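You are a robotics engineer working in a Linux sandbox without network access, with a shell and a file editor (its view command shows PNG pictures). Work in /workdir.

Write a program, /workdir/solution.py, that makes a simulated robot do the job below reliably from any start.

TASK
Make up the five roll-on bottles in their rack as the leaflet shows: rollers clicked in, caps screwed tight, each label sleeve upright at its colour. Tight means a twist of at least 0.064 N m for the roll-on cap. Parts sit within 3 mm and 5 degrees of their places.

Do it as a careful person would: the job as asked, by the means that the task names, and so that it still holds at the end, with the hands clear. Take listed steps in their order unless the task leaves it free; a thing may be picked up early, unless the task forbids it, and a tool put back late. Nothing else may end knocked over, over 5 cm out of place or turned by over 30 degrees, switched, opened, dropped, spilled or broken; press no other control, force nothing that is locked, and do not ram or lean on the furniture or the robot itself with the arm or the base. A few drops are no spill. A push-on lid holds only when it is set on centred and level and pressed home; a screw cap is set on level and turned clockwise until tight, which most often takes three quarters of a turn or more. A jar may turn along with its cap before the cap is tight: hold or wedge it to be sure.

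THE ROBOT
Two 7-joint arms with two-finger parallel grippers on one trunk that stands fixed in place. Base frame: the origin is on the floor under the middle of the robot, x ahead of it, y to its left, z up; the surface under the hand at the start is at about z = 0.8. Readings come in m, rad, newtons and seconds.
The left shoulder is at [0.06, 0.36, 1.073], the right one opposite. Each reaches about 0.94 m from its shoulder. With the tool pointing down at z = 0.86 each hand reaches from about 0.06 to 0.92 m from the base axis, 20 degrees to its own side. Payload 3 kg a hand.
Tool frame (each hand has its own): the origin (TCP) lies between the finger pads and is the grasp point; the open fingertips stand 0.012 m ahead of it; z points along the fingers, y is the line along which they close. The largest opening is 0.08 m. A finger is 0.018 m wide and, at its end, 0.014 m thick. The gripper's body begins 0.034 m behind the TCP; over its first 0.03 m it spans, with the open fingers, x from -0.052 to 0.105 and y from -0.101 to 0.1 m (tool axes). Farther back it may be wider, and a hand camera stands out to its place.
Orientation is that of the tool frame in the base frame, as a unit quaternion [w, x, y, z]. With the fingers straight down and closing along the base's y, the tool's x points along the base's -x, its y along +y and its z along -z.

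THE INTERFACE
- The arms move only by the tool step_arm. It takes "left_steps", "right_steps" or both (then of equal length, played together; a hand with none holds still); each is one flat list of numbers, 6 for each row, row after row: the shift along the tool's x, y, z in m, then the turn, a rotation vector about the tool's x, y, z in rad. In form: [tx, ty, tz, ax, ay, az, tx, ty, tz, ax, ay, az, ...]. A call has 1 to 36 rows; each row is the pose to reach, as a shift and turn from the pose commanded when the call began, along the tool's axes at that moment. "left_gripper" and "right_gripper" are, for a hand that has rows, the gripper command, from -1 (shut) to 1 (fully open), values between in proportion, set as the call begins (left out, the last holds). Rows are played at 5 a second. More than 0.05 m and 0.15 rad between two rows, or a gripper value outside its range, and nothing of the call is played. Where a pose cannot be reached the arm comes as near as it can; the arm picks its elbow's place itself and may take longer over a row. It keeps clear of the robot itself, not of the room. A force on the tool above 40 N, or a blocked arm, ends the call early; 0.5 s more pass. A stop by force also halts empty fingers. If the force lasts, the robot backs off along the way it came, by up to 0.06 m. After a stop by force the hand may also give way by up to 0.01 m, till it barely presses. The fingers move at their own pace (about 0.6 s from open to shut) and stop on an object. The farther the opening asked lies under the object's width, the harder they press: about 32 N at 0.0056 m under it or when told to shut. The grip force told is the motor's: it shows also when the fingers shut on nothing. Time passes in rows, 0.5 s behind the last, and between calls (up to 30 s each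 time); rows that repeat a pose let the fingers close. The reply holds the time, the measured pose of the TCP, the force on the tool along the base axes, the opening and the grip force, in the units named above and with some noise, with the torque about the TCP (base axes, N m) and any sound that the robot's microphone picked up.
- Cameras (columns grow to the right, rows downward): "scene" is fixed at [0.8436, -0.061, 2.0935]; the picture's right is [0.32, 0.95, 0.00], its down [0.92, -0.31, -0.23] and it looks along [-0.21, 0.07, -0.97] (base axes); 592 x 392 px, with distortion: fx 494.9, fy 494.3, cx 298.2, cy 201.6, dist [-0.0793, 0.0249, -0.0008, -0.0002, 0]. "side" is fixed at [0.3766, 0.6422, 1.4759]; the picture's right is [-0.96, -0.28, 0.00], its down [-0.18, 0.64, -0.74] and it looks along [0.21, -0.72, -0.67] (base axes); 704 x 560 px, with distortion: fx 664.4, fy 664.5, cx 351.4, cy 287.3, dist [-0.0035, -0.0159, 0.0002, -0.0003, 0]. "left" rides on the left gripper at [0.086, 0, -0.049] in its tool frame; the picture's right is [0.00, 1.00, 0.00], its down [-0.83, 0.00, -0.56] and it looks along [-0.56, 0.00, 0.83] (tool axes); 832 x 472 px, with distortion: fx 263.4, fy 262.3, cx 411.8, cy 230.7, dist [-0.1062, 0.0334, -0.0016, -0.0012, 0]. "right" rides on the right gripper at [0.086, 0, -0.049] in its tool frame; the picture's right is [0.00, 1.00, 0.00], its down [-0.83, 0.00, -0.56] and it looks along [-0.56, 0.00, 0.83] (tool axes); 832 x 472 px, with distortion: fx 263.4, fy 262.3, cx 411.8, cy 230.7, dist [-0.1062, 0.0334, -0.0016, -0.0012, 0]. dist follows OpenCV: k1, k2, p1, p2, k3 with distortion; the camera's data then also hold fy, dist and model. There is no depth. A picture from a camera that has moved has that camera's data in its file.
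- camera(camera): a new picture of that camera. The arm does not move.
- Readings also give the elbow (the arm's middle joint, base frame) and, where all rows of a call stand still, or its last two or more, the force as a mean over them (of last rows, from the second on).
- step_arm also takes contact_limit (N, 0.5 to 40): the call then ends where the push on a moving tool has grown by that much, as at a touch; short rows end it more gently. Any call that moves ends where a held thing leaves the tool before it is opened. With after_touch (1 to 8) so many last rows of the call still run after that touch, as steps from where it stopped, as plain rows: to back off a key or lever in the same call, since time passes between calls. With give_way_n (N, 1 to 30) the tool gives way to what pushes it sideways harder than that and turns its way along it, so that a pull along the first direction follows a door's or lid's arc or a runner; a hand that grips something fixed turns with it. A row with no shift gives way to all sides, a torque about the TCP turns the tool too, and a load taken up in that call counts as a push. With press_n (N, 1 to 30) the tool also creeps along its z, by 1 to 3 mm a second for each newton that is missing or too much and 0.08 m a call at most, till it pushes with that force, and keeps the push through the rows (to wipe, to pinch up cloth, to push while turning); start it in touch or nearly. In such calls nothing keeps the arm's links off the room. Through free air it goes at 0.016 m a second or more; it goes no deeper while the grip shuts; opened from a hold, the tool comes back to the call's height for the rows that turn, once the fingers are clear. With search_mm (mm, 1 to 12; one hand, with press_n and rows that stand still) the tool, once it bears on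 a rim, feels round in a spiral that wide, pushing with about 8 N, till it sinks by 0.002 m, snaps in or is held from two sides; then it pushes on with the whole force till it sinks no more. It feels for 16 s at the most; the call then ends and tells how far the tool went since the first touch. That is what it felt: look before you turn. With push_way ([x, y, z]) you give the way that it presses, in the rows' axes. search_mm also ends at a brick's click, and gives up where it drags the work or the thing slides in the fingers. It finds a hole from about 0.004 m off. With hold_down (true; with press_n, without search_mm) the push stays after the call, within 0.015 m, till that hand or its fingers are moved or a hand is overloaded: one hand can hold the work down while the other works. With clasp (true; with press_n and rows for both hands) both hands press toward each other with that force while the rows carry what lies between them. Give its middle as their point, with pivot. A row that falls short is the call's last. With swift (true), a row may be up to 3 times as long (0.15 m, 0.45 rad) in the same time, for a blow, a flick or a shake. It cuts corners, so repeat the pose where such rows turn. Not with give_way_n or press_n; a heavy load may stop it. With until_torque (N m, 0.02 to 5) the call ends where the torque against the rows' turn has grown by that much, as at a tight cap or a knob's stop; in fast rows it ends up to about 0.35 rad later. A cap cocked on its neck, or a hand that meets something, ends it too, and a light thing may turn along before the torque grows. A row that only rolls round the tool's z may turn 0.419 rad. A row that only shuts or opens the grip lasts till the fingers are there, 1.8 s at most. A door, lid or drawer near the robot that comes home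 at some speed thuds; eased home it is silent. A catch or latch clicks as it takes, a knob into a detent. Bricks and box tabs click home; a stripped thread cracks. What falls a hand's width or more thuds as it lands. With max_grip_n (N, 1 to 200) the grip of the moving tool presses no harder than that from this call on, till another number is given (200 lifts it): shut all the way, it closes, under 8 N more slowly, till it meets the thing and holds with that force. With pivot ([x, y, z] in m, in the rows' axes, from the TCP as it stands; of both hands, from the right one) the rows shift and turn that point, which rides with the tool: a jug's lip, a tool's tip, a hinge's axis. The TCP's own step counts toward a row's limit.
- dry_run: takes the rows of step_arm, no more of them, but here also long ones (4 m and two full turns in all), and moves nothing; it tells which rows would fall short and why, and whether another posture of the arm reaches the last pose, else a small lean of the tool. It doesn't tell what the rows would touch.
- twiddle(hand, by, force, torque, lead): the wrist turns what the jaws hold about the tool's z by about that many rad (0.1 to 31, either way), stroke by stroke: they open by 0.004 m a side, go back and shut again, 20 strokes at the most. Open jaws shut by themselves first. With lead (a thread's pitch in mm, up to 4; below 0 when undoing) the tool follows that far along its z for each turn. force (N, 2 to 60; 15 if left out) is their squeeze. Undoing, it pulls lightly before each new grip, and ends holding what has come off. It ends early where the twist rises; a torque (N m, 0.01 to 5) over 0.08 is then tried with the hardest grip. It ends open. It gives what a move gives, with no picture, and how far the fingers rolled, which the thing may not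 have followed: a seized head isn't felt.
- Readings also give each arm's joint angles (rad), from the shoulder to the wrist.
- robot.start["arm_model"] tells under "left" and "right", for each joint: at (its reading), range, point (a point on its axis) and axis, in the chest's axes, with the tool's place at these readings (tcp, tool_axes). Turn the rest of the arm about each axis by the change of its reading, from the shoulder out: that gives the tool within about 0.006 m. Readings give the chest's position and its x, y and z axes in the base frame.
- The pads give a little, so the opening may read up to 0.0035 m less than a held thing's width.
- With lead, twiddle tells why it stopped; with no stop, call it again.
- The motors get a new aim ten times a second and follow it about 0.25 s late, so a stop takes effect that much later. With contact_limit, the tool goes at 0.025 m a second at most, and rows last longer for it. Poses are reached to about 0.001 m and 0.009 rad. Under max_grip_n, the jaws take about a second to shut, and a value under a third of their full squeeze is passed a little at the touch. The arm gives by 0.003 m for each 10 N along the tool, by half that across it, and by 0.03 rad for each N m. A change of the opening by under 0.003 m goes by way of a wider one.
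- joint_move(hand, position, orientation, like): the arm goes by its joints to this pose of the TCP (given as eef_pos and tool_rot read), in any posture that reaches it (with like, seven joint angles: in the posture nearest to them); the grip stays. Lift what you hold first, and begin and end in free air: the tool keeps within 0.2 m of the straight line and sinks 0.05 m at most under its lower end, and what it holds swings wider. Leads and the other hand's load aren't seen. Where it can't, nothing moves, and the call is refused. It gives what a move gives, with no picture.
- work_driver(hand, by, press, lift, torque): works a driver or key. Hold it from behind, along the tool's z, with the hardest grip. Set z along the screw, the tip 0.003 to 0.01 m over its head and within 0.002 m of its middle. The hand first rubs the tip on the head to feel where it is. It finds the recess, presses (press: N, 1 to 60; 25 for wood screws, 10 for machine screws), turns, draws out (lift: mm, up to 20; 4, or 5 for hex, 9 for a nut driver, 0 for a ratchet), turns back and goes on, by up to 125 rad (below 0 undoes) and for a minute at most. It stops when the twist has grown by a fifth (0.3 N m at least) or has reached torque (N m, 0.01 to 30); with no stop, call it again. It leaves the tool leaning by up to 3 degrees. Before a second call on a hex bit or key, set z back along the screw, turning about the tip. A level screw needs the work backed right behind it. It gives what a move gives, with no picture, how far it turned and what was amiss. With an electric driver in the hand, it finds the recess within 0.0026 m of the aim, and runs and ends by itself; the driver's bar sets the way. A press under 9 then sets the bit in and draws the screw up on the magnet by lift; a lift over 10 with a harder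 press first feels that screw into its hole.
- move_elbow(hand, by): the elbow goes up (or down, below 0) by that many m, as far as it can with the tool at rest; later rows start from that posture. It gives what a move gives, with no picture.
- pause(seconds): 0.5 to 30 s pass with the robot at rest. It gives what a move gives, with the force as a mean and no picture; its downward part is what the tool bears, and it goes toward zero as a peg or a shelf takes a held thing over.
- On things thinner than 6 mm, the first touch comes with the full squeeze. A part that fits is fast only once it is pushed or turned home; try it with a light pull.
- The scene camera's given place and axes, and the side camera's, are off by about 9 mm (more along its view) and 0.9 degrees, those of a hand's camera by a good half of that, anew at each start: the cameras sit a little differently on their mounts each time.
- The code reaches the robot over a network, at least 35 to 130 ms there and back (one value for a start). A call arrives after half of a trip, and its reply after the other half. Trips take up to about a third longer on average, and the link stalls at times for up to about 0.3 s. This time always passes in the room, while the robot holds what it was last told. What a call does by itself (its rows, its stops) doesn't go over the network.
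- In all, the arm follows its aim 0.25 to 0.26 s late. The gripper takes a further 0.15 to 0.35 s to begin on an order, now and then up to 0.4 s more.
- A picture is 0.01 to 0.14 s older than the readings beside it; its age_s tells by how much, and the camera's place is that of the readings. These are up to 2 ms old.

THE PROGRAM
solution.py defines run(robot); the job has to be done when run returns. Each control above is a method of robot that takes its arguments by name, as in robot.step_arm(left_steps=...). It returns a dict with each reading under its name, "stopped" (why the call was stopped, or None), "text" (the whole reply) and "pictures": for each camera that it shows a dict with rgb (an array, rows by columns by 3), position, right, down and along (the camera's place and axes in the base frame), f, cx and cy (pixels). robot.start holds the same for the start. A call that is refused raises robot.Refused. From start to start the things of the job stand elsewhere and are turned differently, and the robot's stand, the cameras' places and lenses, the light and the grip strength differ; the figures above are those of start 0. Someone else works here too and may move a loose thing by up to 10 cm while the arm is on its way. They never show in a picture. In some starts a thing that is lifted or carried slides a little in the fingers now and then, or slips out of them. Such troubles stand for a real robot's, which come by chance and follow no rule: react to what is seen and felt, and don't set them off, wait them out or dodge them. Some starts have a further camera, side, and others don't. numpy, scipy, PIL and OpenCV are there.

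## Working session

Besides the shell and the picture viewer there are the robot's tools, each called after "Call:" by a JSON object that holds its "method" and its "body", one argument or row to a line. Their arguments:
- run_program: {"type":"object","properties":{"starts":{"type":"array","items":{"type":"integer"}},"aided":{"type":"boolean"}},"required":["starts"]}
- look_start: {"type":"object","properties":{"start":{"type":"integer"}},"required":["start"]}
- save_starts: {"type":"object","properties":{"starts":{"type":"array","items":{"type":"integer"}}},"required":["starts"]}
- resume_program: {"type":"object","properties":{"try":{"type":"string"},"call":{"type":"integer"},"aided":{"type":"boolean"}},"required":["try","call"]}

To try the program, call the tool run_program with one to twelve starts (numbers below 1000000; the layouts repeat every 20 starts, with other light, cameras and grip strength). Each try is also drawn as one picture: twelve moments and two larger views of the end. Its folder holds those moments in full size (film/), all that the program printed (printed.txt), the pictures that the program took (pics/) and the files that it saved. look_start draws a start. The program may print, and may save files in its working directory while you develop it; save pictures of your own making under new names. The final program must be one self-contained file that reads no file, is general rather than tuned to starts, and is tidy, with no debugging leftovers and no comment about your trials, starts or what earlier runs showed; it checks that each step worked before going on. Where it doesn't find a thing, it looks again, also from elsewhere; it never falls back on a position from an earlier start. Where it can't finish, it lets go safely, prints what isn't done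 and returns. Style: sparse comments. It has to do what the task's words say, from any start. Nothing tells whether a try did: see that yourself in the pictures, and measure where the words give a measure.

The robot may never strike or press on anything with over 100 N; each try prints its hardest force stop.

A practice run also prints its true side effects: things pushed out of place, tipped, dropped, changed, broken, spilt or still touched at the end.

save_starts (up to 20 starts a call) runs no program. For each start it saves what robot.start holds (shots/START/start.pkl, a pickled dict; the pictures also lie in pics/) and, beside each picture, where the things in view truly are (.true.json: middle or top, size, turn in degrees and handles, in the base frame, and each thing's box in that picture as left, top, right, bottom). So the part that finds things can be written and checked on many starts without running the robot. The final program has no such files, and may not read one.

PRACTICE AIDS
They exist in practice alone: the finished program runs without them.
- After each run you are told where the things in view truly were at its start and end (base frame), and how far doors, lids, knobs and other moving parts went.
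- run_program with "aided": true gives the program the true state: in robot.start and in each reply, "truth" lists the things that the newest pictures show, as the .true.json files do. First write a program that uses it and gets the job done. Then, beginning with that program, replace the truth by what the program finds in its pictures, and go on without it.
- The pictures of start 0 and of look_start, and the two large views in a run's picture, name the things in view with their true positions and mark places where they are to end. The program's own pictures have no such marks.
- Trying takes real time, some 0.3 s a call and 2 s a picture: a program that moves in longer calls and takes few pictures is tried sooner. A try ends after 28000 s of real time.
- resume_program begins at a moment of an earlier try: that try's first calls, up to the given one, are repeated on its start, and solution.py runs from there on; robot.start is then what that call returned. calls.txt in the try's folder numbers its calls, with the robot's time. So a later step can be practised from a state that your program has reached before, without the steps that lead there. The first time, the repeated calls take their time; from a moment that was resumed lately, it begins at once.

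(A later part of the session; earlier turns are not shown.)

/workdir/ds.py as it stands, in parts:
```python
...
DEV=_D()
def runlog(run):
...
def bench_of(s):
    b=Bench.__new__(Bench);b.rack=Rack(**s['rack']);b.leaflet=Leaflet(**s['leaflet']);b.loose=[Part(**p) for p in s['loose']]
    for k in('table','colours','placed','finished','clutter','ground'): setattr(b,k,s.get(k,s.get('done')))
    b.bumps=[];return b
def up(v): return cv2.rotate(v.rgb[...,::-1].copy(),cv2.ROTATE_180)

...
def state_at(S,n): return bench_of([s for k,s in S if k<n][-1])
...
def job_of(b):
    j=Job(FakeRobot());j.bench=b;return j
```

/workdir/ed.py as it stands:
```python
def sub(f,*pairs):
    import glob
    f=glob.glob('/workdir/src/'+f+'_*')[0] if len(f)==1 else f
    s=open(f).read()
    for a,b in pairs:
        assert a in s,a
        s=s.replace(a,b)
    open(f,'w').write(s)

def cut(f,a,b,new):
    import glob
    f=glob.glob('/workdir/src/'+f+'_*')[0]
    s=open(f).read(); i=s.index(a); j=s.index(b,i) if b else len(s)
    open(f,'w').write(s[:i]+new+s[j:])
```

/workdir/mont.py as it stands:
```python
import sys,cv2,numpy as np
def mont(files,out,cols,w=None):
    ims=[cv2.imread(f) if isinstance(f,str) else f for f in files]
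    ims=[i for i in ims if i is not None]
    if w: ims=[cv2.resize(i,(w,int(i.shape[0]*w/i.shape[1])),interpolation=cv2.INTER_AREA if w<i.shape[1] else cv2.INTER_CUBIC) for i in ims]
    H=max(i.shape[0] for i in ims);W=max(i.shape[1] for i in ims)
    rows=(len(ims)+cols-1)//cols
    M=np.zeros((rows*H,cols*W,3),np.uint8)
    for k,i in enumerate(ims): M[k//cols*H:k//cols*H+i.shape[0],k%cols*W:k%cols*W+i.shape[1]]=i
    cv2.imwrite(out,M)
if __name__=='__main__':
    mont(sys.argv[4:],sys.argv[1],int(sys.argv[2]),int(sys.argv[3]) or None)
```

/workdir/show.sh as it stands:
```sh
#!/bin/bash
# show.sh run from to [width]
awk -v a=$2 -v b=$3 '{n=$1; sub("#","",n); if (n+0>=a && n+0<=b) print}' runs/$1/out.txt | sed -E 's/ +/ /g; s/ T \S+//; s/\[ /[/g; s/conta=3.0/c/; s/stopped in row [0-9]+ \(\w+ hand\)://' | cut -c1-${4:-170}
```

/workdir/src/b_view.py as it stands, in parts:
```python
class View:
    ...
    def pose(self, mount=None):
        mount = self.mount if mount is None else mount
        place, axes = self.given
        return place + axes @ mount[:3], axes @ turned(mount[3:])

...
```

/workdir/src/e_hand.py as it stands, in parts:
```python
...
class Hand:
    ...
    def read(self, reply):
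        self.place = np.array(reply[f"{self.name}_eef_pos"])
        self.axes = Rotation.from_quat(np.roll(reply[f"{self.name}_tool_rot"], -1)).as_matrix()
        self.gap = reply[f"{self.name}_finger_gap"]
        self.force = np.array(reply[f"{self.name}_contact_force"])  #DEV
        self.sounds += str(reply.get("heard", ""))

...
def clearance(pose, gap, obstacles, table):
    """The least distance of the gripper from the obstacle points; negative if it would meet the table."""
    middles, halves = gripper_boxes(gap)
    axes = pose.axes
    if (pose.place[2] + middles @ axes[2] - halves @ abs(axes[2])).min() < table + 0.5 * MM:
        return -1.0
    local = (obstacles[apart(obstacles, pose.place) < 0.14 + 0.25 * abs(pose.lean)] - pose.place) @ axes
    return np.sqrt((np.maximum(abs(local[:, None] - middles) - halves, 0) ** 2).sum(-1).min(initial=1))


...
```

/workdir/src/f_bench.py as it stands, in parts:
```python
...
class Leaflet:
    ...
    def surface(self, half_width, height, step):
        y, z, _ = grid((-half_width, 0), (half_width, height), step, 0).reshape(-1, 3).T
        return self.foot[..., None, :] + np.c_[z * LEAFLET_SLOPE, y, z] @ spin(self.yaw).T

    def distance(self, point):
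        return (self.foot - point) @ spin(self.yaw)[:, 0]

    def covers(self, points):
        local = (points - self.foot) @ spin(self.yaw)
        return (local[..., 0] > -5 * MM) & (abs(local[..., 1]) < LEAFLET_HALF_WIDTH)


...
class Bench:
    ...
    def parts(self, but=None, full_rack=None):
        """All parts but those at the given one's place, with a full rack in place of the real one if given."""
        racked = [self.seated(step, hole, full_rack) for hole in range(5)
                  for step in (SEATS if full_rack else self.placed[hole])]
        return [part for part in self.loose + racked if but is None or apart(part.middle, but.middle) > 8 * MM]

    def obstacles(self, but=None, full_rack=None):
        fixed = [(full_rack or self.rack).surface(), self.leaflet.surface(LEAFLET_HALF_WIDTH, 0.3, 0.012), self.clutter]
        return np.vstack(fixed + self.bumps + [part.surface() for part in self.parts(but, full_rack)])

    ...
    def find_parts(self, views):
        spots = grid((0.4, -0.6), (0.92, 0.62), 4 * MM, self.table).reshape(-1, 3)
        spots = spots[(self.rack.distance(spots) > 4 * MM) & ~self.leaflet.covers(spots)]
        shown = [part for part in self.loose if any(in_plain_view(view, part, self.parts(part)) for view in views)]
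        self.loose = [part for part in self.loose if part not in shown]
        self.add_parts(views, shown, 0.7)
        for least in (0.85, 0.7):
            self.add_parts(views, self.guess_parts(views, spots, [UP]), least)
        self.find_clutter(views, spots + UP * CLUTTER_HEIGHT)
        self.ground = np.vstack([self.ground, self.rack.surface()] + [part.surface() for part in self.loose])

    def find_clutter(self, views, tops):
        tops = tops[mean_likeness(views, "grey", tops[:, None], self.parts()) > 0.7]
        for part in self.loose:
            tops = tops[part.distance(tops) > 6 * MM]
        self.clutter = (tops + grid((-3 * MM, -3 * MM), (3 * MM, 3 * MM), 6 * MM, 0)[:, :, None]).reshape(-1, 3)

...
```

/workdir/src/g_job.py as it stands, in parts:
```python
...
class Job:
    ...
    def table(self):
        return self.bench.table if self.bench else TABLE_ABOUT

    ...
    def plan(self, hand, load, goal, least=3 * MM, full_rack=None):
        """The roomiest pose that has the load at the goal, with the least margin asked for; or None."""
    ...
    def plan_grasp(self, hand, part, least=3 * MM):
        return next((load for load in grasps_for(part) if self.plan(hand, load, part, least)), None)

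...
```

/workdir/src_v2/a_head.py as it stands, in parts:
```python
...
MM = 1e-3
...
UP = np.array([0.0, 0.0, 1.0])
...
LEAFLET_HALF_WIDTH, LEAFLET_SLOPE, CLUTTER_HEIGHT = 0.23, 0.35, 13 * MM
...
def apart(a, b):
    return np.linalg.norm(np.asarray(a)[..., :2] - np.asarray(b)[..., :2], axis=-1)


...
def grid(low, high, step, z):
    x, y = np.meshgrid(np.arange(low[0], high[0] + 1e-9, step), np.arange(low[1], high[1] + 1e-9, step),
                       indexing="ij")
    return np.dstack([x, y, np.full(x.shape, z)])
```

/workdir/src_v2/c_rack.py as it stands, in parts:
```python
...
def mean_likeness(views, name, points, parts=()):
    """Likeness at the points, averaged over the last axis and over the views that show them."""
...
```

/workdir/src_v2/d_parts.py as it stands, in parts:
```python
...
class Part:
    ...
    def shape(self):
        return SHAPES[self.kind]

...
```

```bash
cd /workdir && cat > tmp/a.py <<'E'
import glob,re,numpy as np
np.set_printoptions(suppress=True,precision=2,linewidth=170)
R=[]
for d in sorted(glob.glob('runs/01[56]_*')+glob.glob('runs/02*')):
    try: L=open(d+'/out.txt').read().split('\n')
    except: continue
    last=None;seq=[];tr=[]
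    for l in L:
        if not l: continue
        A=[np.array(a.split(),float) for a in re.findall(r'\[([-\d. e]+)\]',l.split('MOVED')[0])]
        if l[0]!='#':
            m=re.search(r'\] (-?\d\.\d\d) (-?\d\.\d\d) F',l);last=(A[0],float(m[1]),float(m[2]))
            if len(A)==3: tr.append(A[0]+A[2])
        else:
            w=l.split()
            if w[2] in('INSTALL','RELAY'): seq=[];tr=[]
            if w[2]=='sight': seq.append((w[3],A[0],float(w[-1]),last))
            if w[2]=='load' and len(seq)==2 and len(tr)>3:
                t=np.round(np.mean(tr[:-1],0));y=last[1];M=np.array([[np.cos(y),np.sin(y)],[-np.sin(y),np.cos(y)]])
                k=seq[0][0];k=k if k in('bottle','roller','cap') else 'sleeve'
                R.append((k,abs(last[2])>.1,*(M@(seq[0][1]-t)[:2]),*(M@(seq[1][1]-t)[:2]),seq[1][2]))
for k in('bottle','roller','cap','sleeve'):
  for ln in(0,1):
    X=np.array([r[2:] for r in R if r[0]==k and r[1]==ln])
    if len(X):
        e=np.c_[X[:,:4],(X[:,:2]+X[:,2:4])/2]
        print(k,ln,len(X),'mean',e.mean(0),'sd',e.std(0),'max',abs(e).max(0),'minmatch',X[:,4].min())
E
python - < tmp/a.py
```

```text
bottle 0 126 mean [0.5  0.07 0.52 0.18 0.51 0.12] sd [0.41 0.42 0.58 0.43 0.43 0.4 ] max [1.37 1.2  2.37 1.39 1.75 1.02] minmatch 0.56
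bottle 1 9 mean [ 0.88 -0.03  1.07 -0.01  0.97 -0.02] sd [0.32 0.17 1.55 0.26 0.79 0.2 ] max [1.29 0.32 5.05 0.51 2.92 0.41] minmatch 0.61
roller 0 76 mean [-0.05 -0.04  0.35  0.08  0.15  0.02] sd [0.41 0.38 0.51 0.41 0.4  0.38] max [0.84 0.83 1.56 1.09 1.02 0.87] minmatch 0.43
roller 1 5 mean [0.22 0.35 0.7  0.29 0.46 0.32] sd [0.6  0.37 1.08 0.3  0.83 0.33] max [0.94 0.89 2.42 0.65 1.68 0.77] minmatch 0.0
cap 0 41 mean [ 0.17 -0.1   0.42  0.01  0.3  -0.04] sd [0.43 0.4  0.45 0.42 0.41 0.39] max [0.86 0.76 1.34 0.92 1.09 0.78] minmatch 0.79
cap 1 3 mean [-0.14 -0.37  0.17 -0.04  0.01 -0.2 ] sd [0.2  0.36 0.25 0.38 0.21 0.36] max [0.32 0.72 0.35 0.49 0.26 0.46] minmatch 1.0
sleeve 0 111 mean [0.1  0.02 0.29 0.11 0.19 0.07] sd [0.37 0.38 0.54 0.4  0.43 0.38] max [1.19 1.25 1.76 1.36 1.37 1.18] minmatch 0.6
sleeve 1 6 mean [0.18 0.04 0.21 0.02 0.19 0.03] sd [0.4  0.38 0.53 0.47 0.19 0.42] max [0.95 0.62 1.18 0.83 0.52 0.73] minmatch 0.73
```

```bash
cd /workdir && cp -r src src_v3 && cat > tmp/a.py <<'E'
exec(open('ed.py').read())
sub('e',("""    local = (obstacles[apart(obstacles, pose.place) < 0.14 + 0.25 * abs(pose.lean)] - pose.place) @ axes
""","""    near = obstacles[apart(obstacles, pose.place) < 0.14 + 0.25 * abs(pose.lean)] - pose.place
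    local = np.vstack([near - UP * lift * MM for lift in ((0, 9, 18) if abs(pose.lean) > 0.1 else (0,))]) @ axes
"""),('"""The least distance of the gripper from the obstacle points; negative if it would meet the table."""','"""The gripper\'s least distance from the obstacle points on its way down; negative if it would meet the table."""'))
sub('f',("self.find_clutter(views, spots + UP * CLUTTER_HEIGHT)","self.find_clutter(views, spots)"),
("""    def find_clutter(self, views, tops):
        tops = tops[mean_likeness(views, "grey", tops[:, None], self.parts()) > 0.7]
""","""    def find_clutter(self, views, spots):
        for height in (CLUTTER_HEIGHT, 2 * MM):
            spots = spots[mean_likeness(views, "grey", spots[:, None] + UP * height, self.parts()) > 0.7]
        tops = spots + UP * CLUTTER_HEIGHT
"""))
E
python - < tmp/a.py; cat > tmp/a.py <<'E'
exec(open('ds.py').read())
DEV.quiet=True
ims=[]
for run,ps,n in (('021_start64',[0,1,2,8,9,10],60),('021_start64',range(65,73),300),('021_start64',range(75,83),320),('021_start39',[0,1,2,8,9,10],60),('021_start45',[0,1,2,8,9,10],60),('021_start37',[0,1,2,8,9,10],60)):
    P,S=runlog(run);b=state_at(S,n) if n>100 else bench_of(S[0][1]);V=[P[p] for p in ps]
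    spots = grid((0.4, -0.6), (0.92, 0.62), 4 * MM, b.table).reshape(-1, 3)
    spots = spots[(b.rack.distance(spots) > 4 * MM) & ~b.leaflet.covers(spots)]
    old=(state_at(S,n+20) if n>100 else b).clutter
    b.find_clutter(V,spots)
    im=np.full((400,800,3),255,np.uint8)
    def px(p): return (int((.45-p[1])*1e3),int((.88-p[0])*1e3))
    for p in old: cv2.circle(im,px(p),1,(180,180,255),-1)
    for p in b.clutter: cv2.circle(im,px(p),1,(0,0,0),-1)
    for p in b.loose: cv2.circle(im,px(p.foot),int(p.shape.radius*1e3),(0,160,0),1)
    for p in b.rack.surface(): cv2.circle(im,px(p),1,(0,100,200),-1)
    ims.append(im)
    if '64' in run:
        j=job_of(b);r=min(b.loose,key=lambda p:apart(p.foot,[.584,.007]))
        for h in j.hands:
            l=j.plan_grasp(h,r);print(h.name,l and l.axis,l and j.plan(h,l,r))
mont(ims,'tmp/m.png',2)
E
python - < tmp/a.py
```

```text
left [-0.2   0.   -0.98] Pose(place=array([0.58, 0.01, 0.82]), yaw=np.float64(-2.9321531433504737), lean=np.float64(0.2))
right [-0.2   0.   -0.98] Pose(place=array([0.58, 0.01, 0.82]), yaw=np.float64(3.3510321638291125), lean=np.float64(0.2))
left [-0.2   0.   -0.98] Pose(place=array([0.58, 0.01, 0.82]), yaw=np.float64(-2.9321531433504737), lean=np.float64(0.2))
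right [-0.2   0.   -0.98] Pose(place=array([0.58, 0.01, 0.82]), yaw=np.float64(3.3510321638291125), lean=np.float64(0.2))
left [-0.2   0.   -0.98] Pose(place=array([0.58, 0.01, 0.82]), yaw=np.float64(-2.9321531433504737), lean=np.float64(0.2))
right [-0.2   0.   -0.98] Pose(place=array([0.58, 0.01, 0.82]), yaw=np.float64(3.3510321638291125), lean=np.float64(0.2))
```

View /workdir/tmp/m.png

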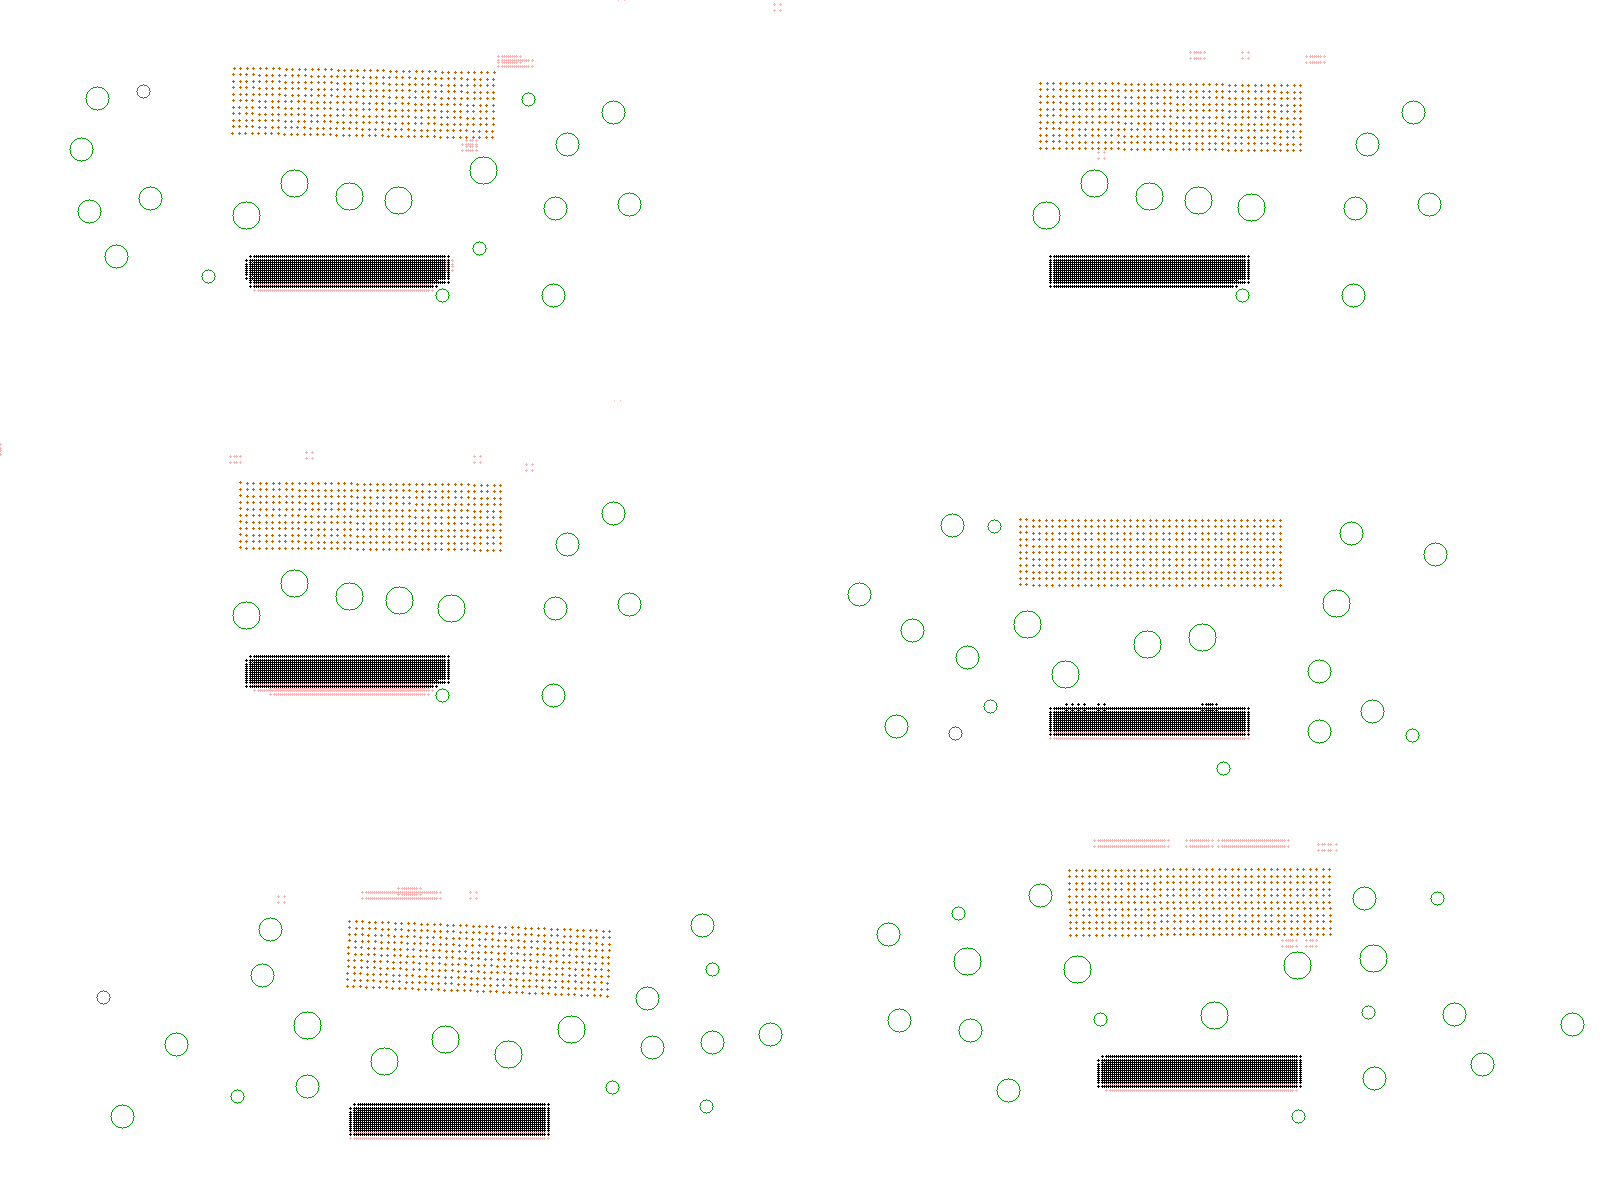

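```bash
cd /workdir && cat slides.py; for r in 015 016 020 021; do python slides.py $r; done; grep -c "heard" runs/021*/out.txt; grep -h "heard" runs/0{16,20,21}*/out.txt | sed -E 's/.*heard/heard/; s/ (sert|ttle|eeve| cap)\[.*//' | sort | uniq -c
```

```text
import glob,re,sys,numpy as np
for f in sorted(glob.glob(f'runs/{sys.argv[1]}*/out.txt')):
    L=open(f).read().splitlines(); kind=None; ref=None; n=0
    for i,l in enumerate(L):
        m=re.search(r'(INSTALL|RELAY|PICK) (\w+) (\w+)',l)
        if m: kind={'bottle':'ttle','roller':'sert','cap':' cap'}.get(m[3],'eeve'); hand=m[2][0]; ref=None
        def get(l): return [np.r_[np.array(a.split(),float),float(t)] for a,t in re.findall(kind+r'\[([-\d ]+)\] y\S+ t(\d+)',l)]
        if l[0]=='#' and ' load ' in l:
            g=get(L[i-1]); ref=g[0] if g else None; gap=float(l.split()[-1]); n+=bool(g)
        elif l[0]==' ' and ref is not None and l.split()[2]==hand:
            g=float(re.search(r' g(-?[\d.]+)',l)[1])
            if g>gap+3: ref=None; continue
            c=min(get(l),key=lambda c:abs(c-ref)[:3].sum(),default=None)
            if c is None or abs(c-ref)[:3].max()>2 or abs(c-ref)[3]>2:
                print(f[5:-8],l.split()[0],kind,ref,c,g,'CONTACT' in l); ref=c
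    print(f,n,'carries')
runs/015_start0/out.txt 0 carries
runs/015_start103/out.txt 11 carries
runs/016_start20/out.txt 15 carries
runs/016_start24/out.txt 10 carries
016_start35 134 ttle [  0.   0. -14.   0.] [  0.   0. -18.   0.] 23.0 False
016_start35 332  cap [ 0.  0. -8.  0.] [-1.  0. -7.  6.] 23.1 False
runs/016_start35/out.txt 15 carries
016_start41 159 ttle [ -1.   0. -13.   0.] [ -1.  -1. -19.   1.] 22.7 False
016_start41 682 eeve [ -1.   0. -11.   0.] [ -1.  -1. -14.   0.] 27.4 False
runs/016_start41/out.txt 15 carries
runs/016_start46/out.txt 15 carries
runs/016_start52/out.txt 15 carries
020_start22 163 ttle [  0.   1. -13.   0.] [ -1.  -2. -13.  11.] 22.9 False
020_start22 170 ttle [ -1.  -2. -13.  11.] [  1.  -1. -15.   1.] 22.9 False
runs/020_start22/out.txt 15 carries
020_start23 84 ttle [  1.   0. -14.   0.] [  0.   0. -21.   0.] 22.8 False
runs/020_start23/out.txt 17 carries
runs/020_start25/out.txt 0 carries
runs/020_start27/out.txt 15 carries
runs/020_start28/out.txt 16 carries
runs/020_start29/out.txt 18 carries
runs/020_start30/out.txt 8 carries
runs/020_start31/out.txt 15 carries
runs/020_start33/out.txt 15 carries
runs/020_start34/out.txt 15 carries
runs/020_start36/out.txt 16 carries
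runs/020_start44/out.txt 10 carries
runs/021_start21/out.txt 15 carries
runs/021_start37/out.txt 19 carries
runs/021_start38/out.txt 17 carries
runs/021_start39/out.txt 15 carries
runs/021_start45/out.txt 15 carries
021_start49 83 ttle [ -1.   0. -14.   0.] [ -1.   0. -17.   0.] 23.3 False
runs/021_start49/out.txt 16 carries
021_start50 130 ttle [  0.   0. -15.   1.] [  0.  -2. -37.   2.] 16.0 False
021_start50 196 ttle [ -2.   0. -15.   0.] [ -2.  -7. -14.  21.] 22.7 False
021_start50 202 ttle [ -2.  -7. -14.  21.] [ -3.   4. -14.  11.] 22.7 False
runs/021_start50/out.txt 15 carries
runs/021_start64/out.txt 9 carries
runs/021_start21/out.txt:5
runs/021_start37/out.txt:5
runs/021_start38/out.txt:5
runs/021_start39/out.txt:5
runs/021_start45/out.txt:5
runs/021_start49/out.txt:5
runs/021_start50/out.txt:5
runs/021_start64/out.txt:4
      2 heard: snap stopped in row 10 (left hand): CONTACT
      1 heard: snap stopped in row 10 (right hand): CONTACT
     62 heard: snap stopped in row 5 (left hand): CONTACT
     23 heard: snap stopped in row 5 (right hand): CONTACT
      9 heard: snap stopped in row 6 (left hand): CONTACT
      1 heard: snap stopped in row 6 (right hand): CONTACT
      4 heard: snap stopped in row 8 (left hand): CONTACT
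      1 heard: snap stopped in row 8 (right hand): CONTACT
     12 heard: snap stopped in row 9 (left hand): CONTACT
      6 heard: snap stopped in row 9 (right hand): CONTACT
```

```bash
cd /workdir && ./show.sh 021_start50 127 150 190; for x in "016_start35 133 135" "016_start41 158 160" "016_start41 681 683" "020_start23 83 85" "021_start49 82 84"; do echo $x; ./show.sh $x; done
```

```text
 127 t218 l [632.7 303.2 848. ] -0.64 0.00 F [-0.4 -0.4 -0.3] g30.9 ttle[0 2 -14] y-106 t0
 128 t219 l [633. 304.6 848.9] -0.62 0.00 F [-0.4 0.3 -0.1] g30.9 ttle[0 0 -15] y-106 t0
 129 t220 l [633.5 304.7 849. ] -0.62 0.00 F [0.2 -0.4 -0.5] g23.2 ttle[0 0 -15] y-106 t1
#129 p32 load [0.23 -0. 48.5 ] [-0. 0. -1.] 23.2
 130 t225 l [763.2 6.7 958.2] 0.73 -0.00 F [0.1 -0.1 -1.1] g16.0 ttle[0 -2 -37] y-35 t2
 131 t228 l [762.3 10.3 894.7] 0.74 -0.00 F [-0.2 -0.3 1.1] g16.0 c ttle[0 -1 -38] y-34 t2
#132 p33 rack [-0.24 0.15 0. ] -0.03
#132 p33 held bottle -1.93 0.47 16.0
 133 t230 l [762.8 7.2 879.5] 0.74 -0.00 F [0. 2.2 0.6] g16.0 c ttle[0 0 -37] y-34 t0
 134 t231 l [762.4 7.2 879.9] 0.74 0.01 F [0.5 0.1 0.2] g16.0 ttle[1 0 -38] y-34 t1
 135 t232 l [761.8 7.8 879.5] 0.73 -0.00 F [0.2 0.6 2. ] g16.0 ttle[0 -1 -37] y-35 t1
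 136 t233 l [763.1 8.5 879.3] 0.74 -0.00 F [0.5 0.3 0.6] g16.0 ttle[0 -1 -37] y-34 t0
 137 t234 l [762.2 7.9 879.5] 0.73 -0.00 F [-0.8 1.1 -0.5] g16.0 ttle[0 0 -37] y-35 t0
 138 t235 l [762.1 8.1 879.4] 0.73 0.00 F [-1. -0.2 1. ] g16.0 c  CONTACT ttle[0 0 -37] y-35 t0
#139 p34 held bottle -13.89 0.63 16.0
#139 p34 short 8.51
 140 t237 l [761.7 8.4 896. ] 0.73 0.00 F [-0.3 -0.3 -0.6] g16.0 ttle[0 0 -37] y-35 t0
 141 t237 l [763.1 8.1 894.1] 0.74 0.00 F [-0.2 -0.1 0.2] g16.0 c ttle[0 0 -37] y-34 t0
 142 t238 l [761.7 8.3 892.9] 0.74 0.00 F [0.3 0.5 -0.4] g16.0 ttle[0 0 -37] y-34 t0
 143 t239 l [762.4 7.6 893. ] 0.73 0.00 F [-0.1 0.2 0.6] g16.0 ttle[0 0 -37] y-35 t0
 144 t240 l [762.4 8.7 893.7] 0.74 -0.01 F [-0.1 -0.4 -0.7] g16.0 ttle[0 -1 -38] y-34 t0
 145 t241 l [761.7 8.2 892.8] 0.73 0.00 F [0.1 0.4 0. ] g16.0 ttle[0 0 -38] y-35 t0
 146 t242 l [762.6 8.2 893.8] 0.74 0.00 F [0.3 -0.3 -0.5] g16.0 ttle[-1 0 -37] y-34 t0
 147 t244 l [763.2 7.2 879.5] 0.74 0.00 F [0. 0. 0.4] g16.0 c  CONTACT ttle[0 0 -37] y-34 t0
#148 p35 held bottle -0.1 0.69 16.0
#148 p35 short 8.61
 149 t246 l [762.9 7.2 896.5] 0.74 0.00 F [0.7 0.1 -0.2] g16.0 ttle[0 0 -37] y-34 t0
 150 t250 l [609.7 56.6 983.1] -1.17 -0.01 F [0.7 -0.4 -0.3] g16.0 ttle[0 0 -37] y-143 t0
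016_start35 133 135
#133 p40 held bottle [-0.14 0.19 0. ] 0.76 23.0
 134 t241 r [725.4 -9.8 959.9] -0.63 -0.01 F [0.3 0.1 -0.2] g23.0 ttle[0 0 -18] y111 t0
 135 t245 r [721. -8.8 892. ] -0.63 0.00 F [0.4 0.2 -0.2] g23.0 c ttle[0 0 -18] y111 t0
016_start41 158 160
 158 t262 r [417.2 -419.7 1074.3] -0.00 0.00 F [0.4 0. 0.2] g79.9
 159 t264 l [724. 1.8 961.1] 0.73 0.01 F [-0.5 0.1 0.3] g22.7 ttle[-1 -1 -19] y121 t1
 160 t267 l [725.1 2.3 894.3] 0.73 0.01 F [-0.5 -0.2 0. ] g22.7 c ttle[-1 0 -18] y121 t1
016_start41 681 683
#681 p109 held yellow [0.23 0.14 -0. ] 1.05 27.8
 682 t1106 l [732. 100.2 939.8] 0.84 0.00 F [0. 1. -0.3] g27.4 ttle[1 1 -98] y-57 t0 eeve[-1 -1 -14] y-57 t0 cap[1 1 -59] y109 t0
#683 p110 rack [-0.31 0.22 0. ] 0.02
#683 p110 held yellow [-0.41 0.19 0. ] 0.56 27.4
020_start23 83 85
 83 t210 l [790.5 342.1 848.2] -0.00 0.00 F [-0.5 0.7 0.6] g22.7 ttle[1 0 -14] y125 t0
#83 p25 load [-0.47 -0. 48. ] [-0. 0. -1.] 22.7
 84 t213 l [767.1 175.3 930.5] -0.00 0.00 F [0.3 -0.2 -0.7] g22.8 ttle[0 0 -21] y124 t0
 85 t216 l [767.9 175.9 894.1] -0.00 0.00 F [-0.4 0.5 -0.3] g22.8 c ttle[0 0 -22] y124 t1
021_start49 82 84
 82 t148 l [762.8 188.9 880.9] 0.00 0.00 F [-0.3 0.6 -0.7] g23.3 ttle[-1 0 -16] y-77 t0
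 83 t149 l [762.6 187.7 880.7] -0.00 0.00 F [-0.1 -0.3 -0.8] g23.3 ttle[-1 0 -17] y-77 t0
 84 t150 l [762.7 188.7 881.6] -0.00 0.00 F [0.1 -1.1 -1.3] g23.3 ttle[-1 0 -17] y-77 t0
```

```bash
cd /workdir; ./show.sh 021_start50 150 170 190; cat > tmp/a.py <<'E'
exec(open('ds.py').read())
P,S=runlog('021_start50')
mont([up(P[p]) for p in (33,34,36,37,45,46)],'tmp/m.png',2)
E
python - < tmp/a.py
```

```text
 150 t250 l [609.7 56.6 983.1] -1.17 -0.01 F [0.7 -0.4 -0.3] g16.0 ttle[0 0 -37] y-143 t0
 151 t251 l [599.6 59.6 982.4] -1.30 -0.00 F [-0.6 0. -0.4] g16.0 ttle[-1 0 -37] y-151 t0
 152 t255 r [600.7 -107.2 1011.9] 1.50 0.00 F [0.8 -0.5 0.7] g79.9 cap[-5 9 -196] y-123 t0 MOVED roll-on bottle[0.599, 0.06, 0.945] y-151 t0
 153 t256 l [599.5 59.6 982.5] -1.30 -0.00 F [0.2 0.5 -0.5] g16.0 ttle[-1 0 -38] y-151 t0
#155 p37 INSPECT [0.25 -0. 62.39] [-0. -0. -1.] [0.24 -0.26 70.42] [-0. -0. -1.] 0.82 0.9
 156 t260 r [417.6 -421.9 1073.5] -0.01 -0.00 F [-0.2 -0.3 -0.1] g79.9
 157 t264 l [763.4 8.6 981.9] 0.52 0.00 F [0.9 0.4 0.1] g16.0 ttle[0 -1 -38] y-46 t0
 158 t267 l [762.5 7.5 916.5] 0.52 0.00 F [0.1 -1.2 0.1] g16.0 c ttle[0 0 -37] y-46 t0
#159 p38 rack [-0.01 -0.31 0. ] 0.03
#159 p38 held bottle -0.38 0.97 16.0
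 160 t270 l [762.6 8.6 902.4] 0.52 0.00 F [0. -0.4 -0.2] g16.0 c ttle[-1 -1 -37] y-46 t0
 161 t271 l [762. 6.9 900.8] 0.53 -0.00 F [-0.1 -1. -0.1] g16.0 ttle[0 0 -38] y-46 t0
 162 t272 l [762.4 8.4 901.6] 0.52 0.00 F [-0.1 0.5 0.2] g16.0 ttle[0 0 -38] y-46 t0
 163 t273 l [761.9 6.9 900.6] 0.52 0.00 F [0.1 -0.1 -0.6] g16.0 ttle[0 0 -38] y-46 t0
 164 t274 l [762.9 7.8 901.5] 0.52 -0.00 F [0.7 1.2 -0.5] g16.0 ttle[-1 0 -37] y-46 t0
 165 t275 l [762.9 7.7 901.7] 0.52 0.00 F [-0.2 0.3 -0.2] g16.0 ttle[-1 -1 -38] y-46 t0
 166 t277 l [762. 8.1 879.5] 0.53 -0.00 F [-0.1 0.4 0.9] g16.0 c  CONTACT ttle[0 0 -37] y-46 t0
#166 p38 short 0.58
 167 t279 l [762. 8.1 879.5] 0.53 -0.00 F [0.2 -0.2 0. ] g30.9 ttle[0 0 -37] y-46 t0
 168 t281 l [761.5 7.6 924.3] -0.00 0.00 F [0.7 -0.5 -0.3] g49.9 ttle[1 0 -82] y-46 t0
#169 p39 rack [-0.01 -0.02 0. ] -0.02
#169 p39 seated bottle 3 0.79
#169 p39 INSTALL right bottle 4 [639.96 255.11 800.5 ] [-0.34 0. -0.94]
 170 t286 l [419.7 418.1 1072.7] 0.01 0.00 F [-0.6 0. 0.4] g49.9
```

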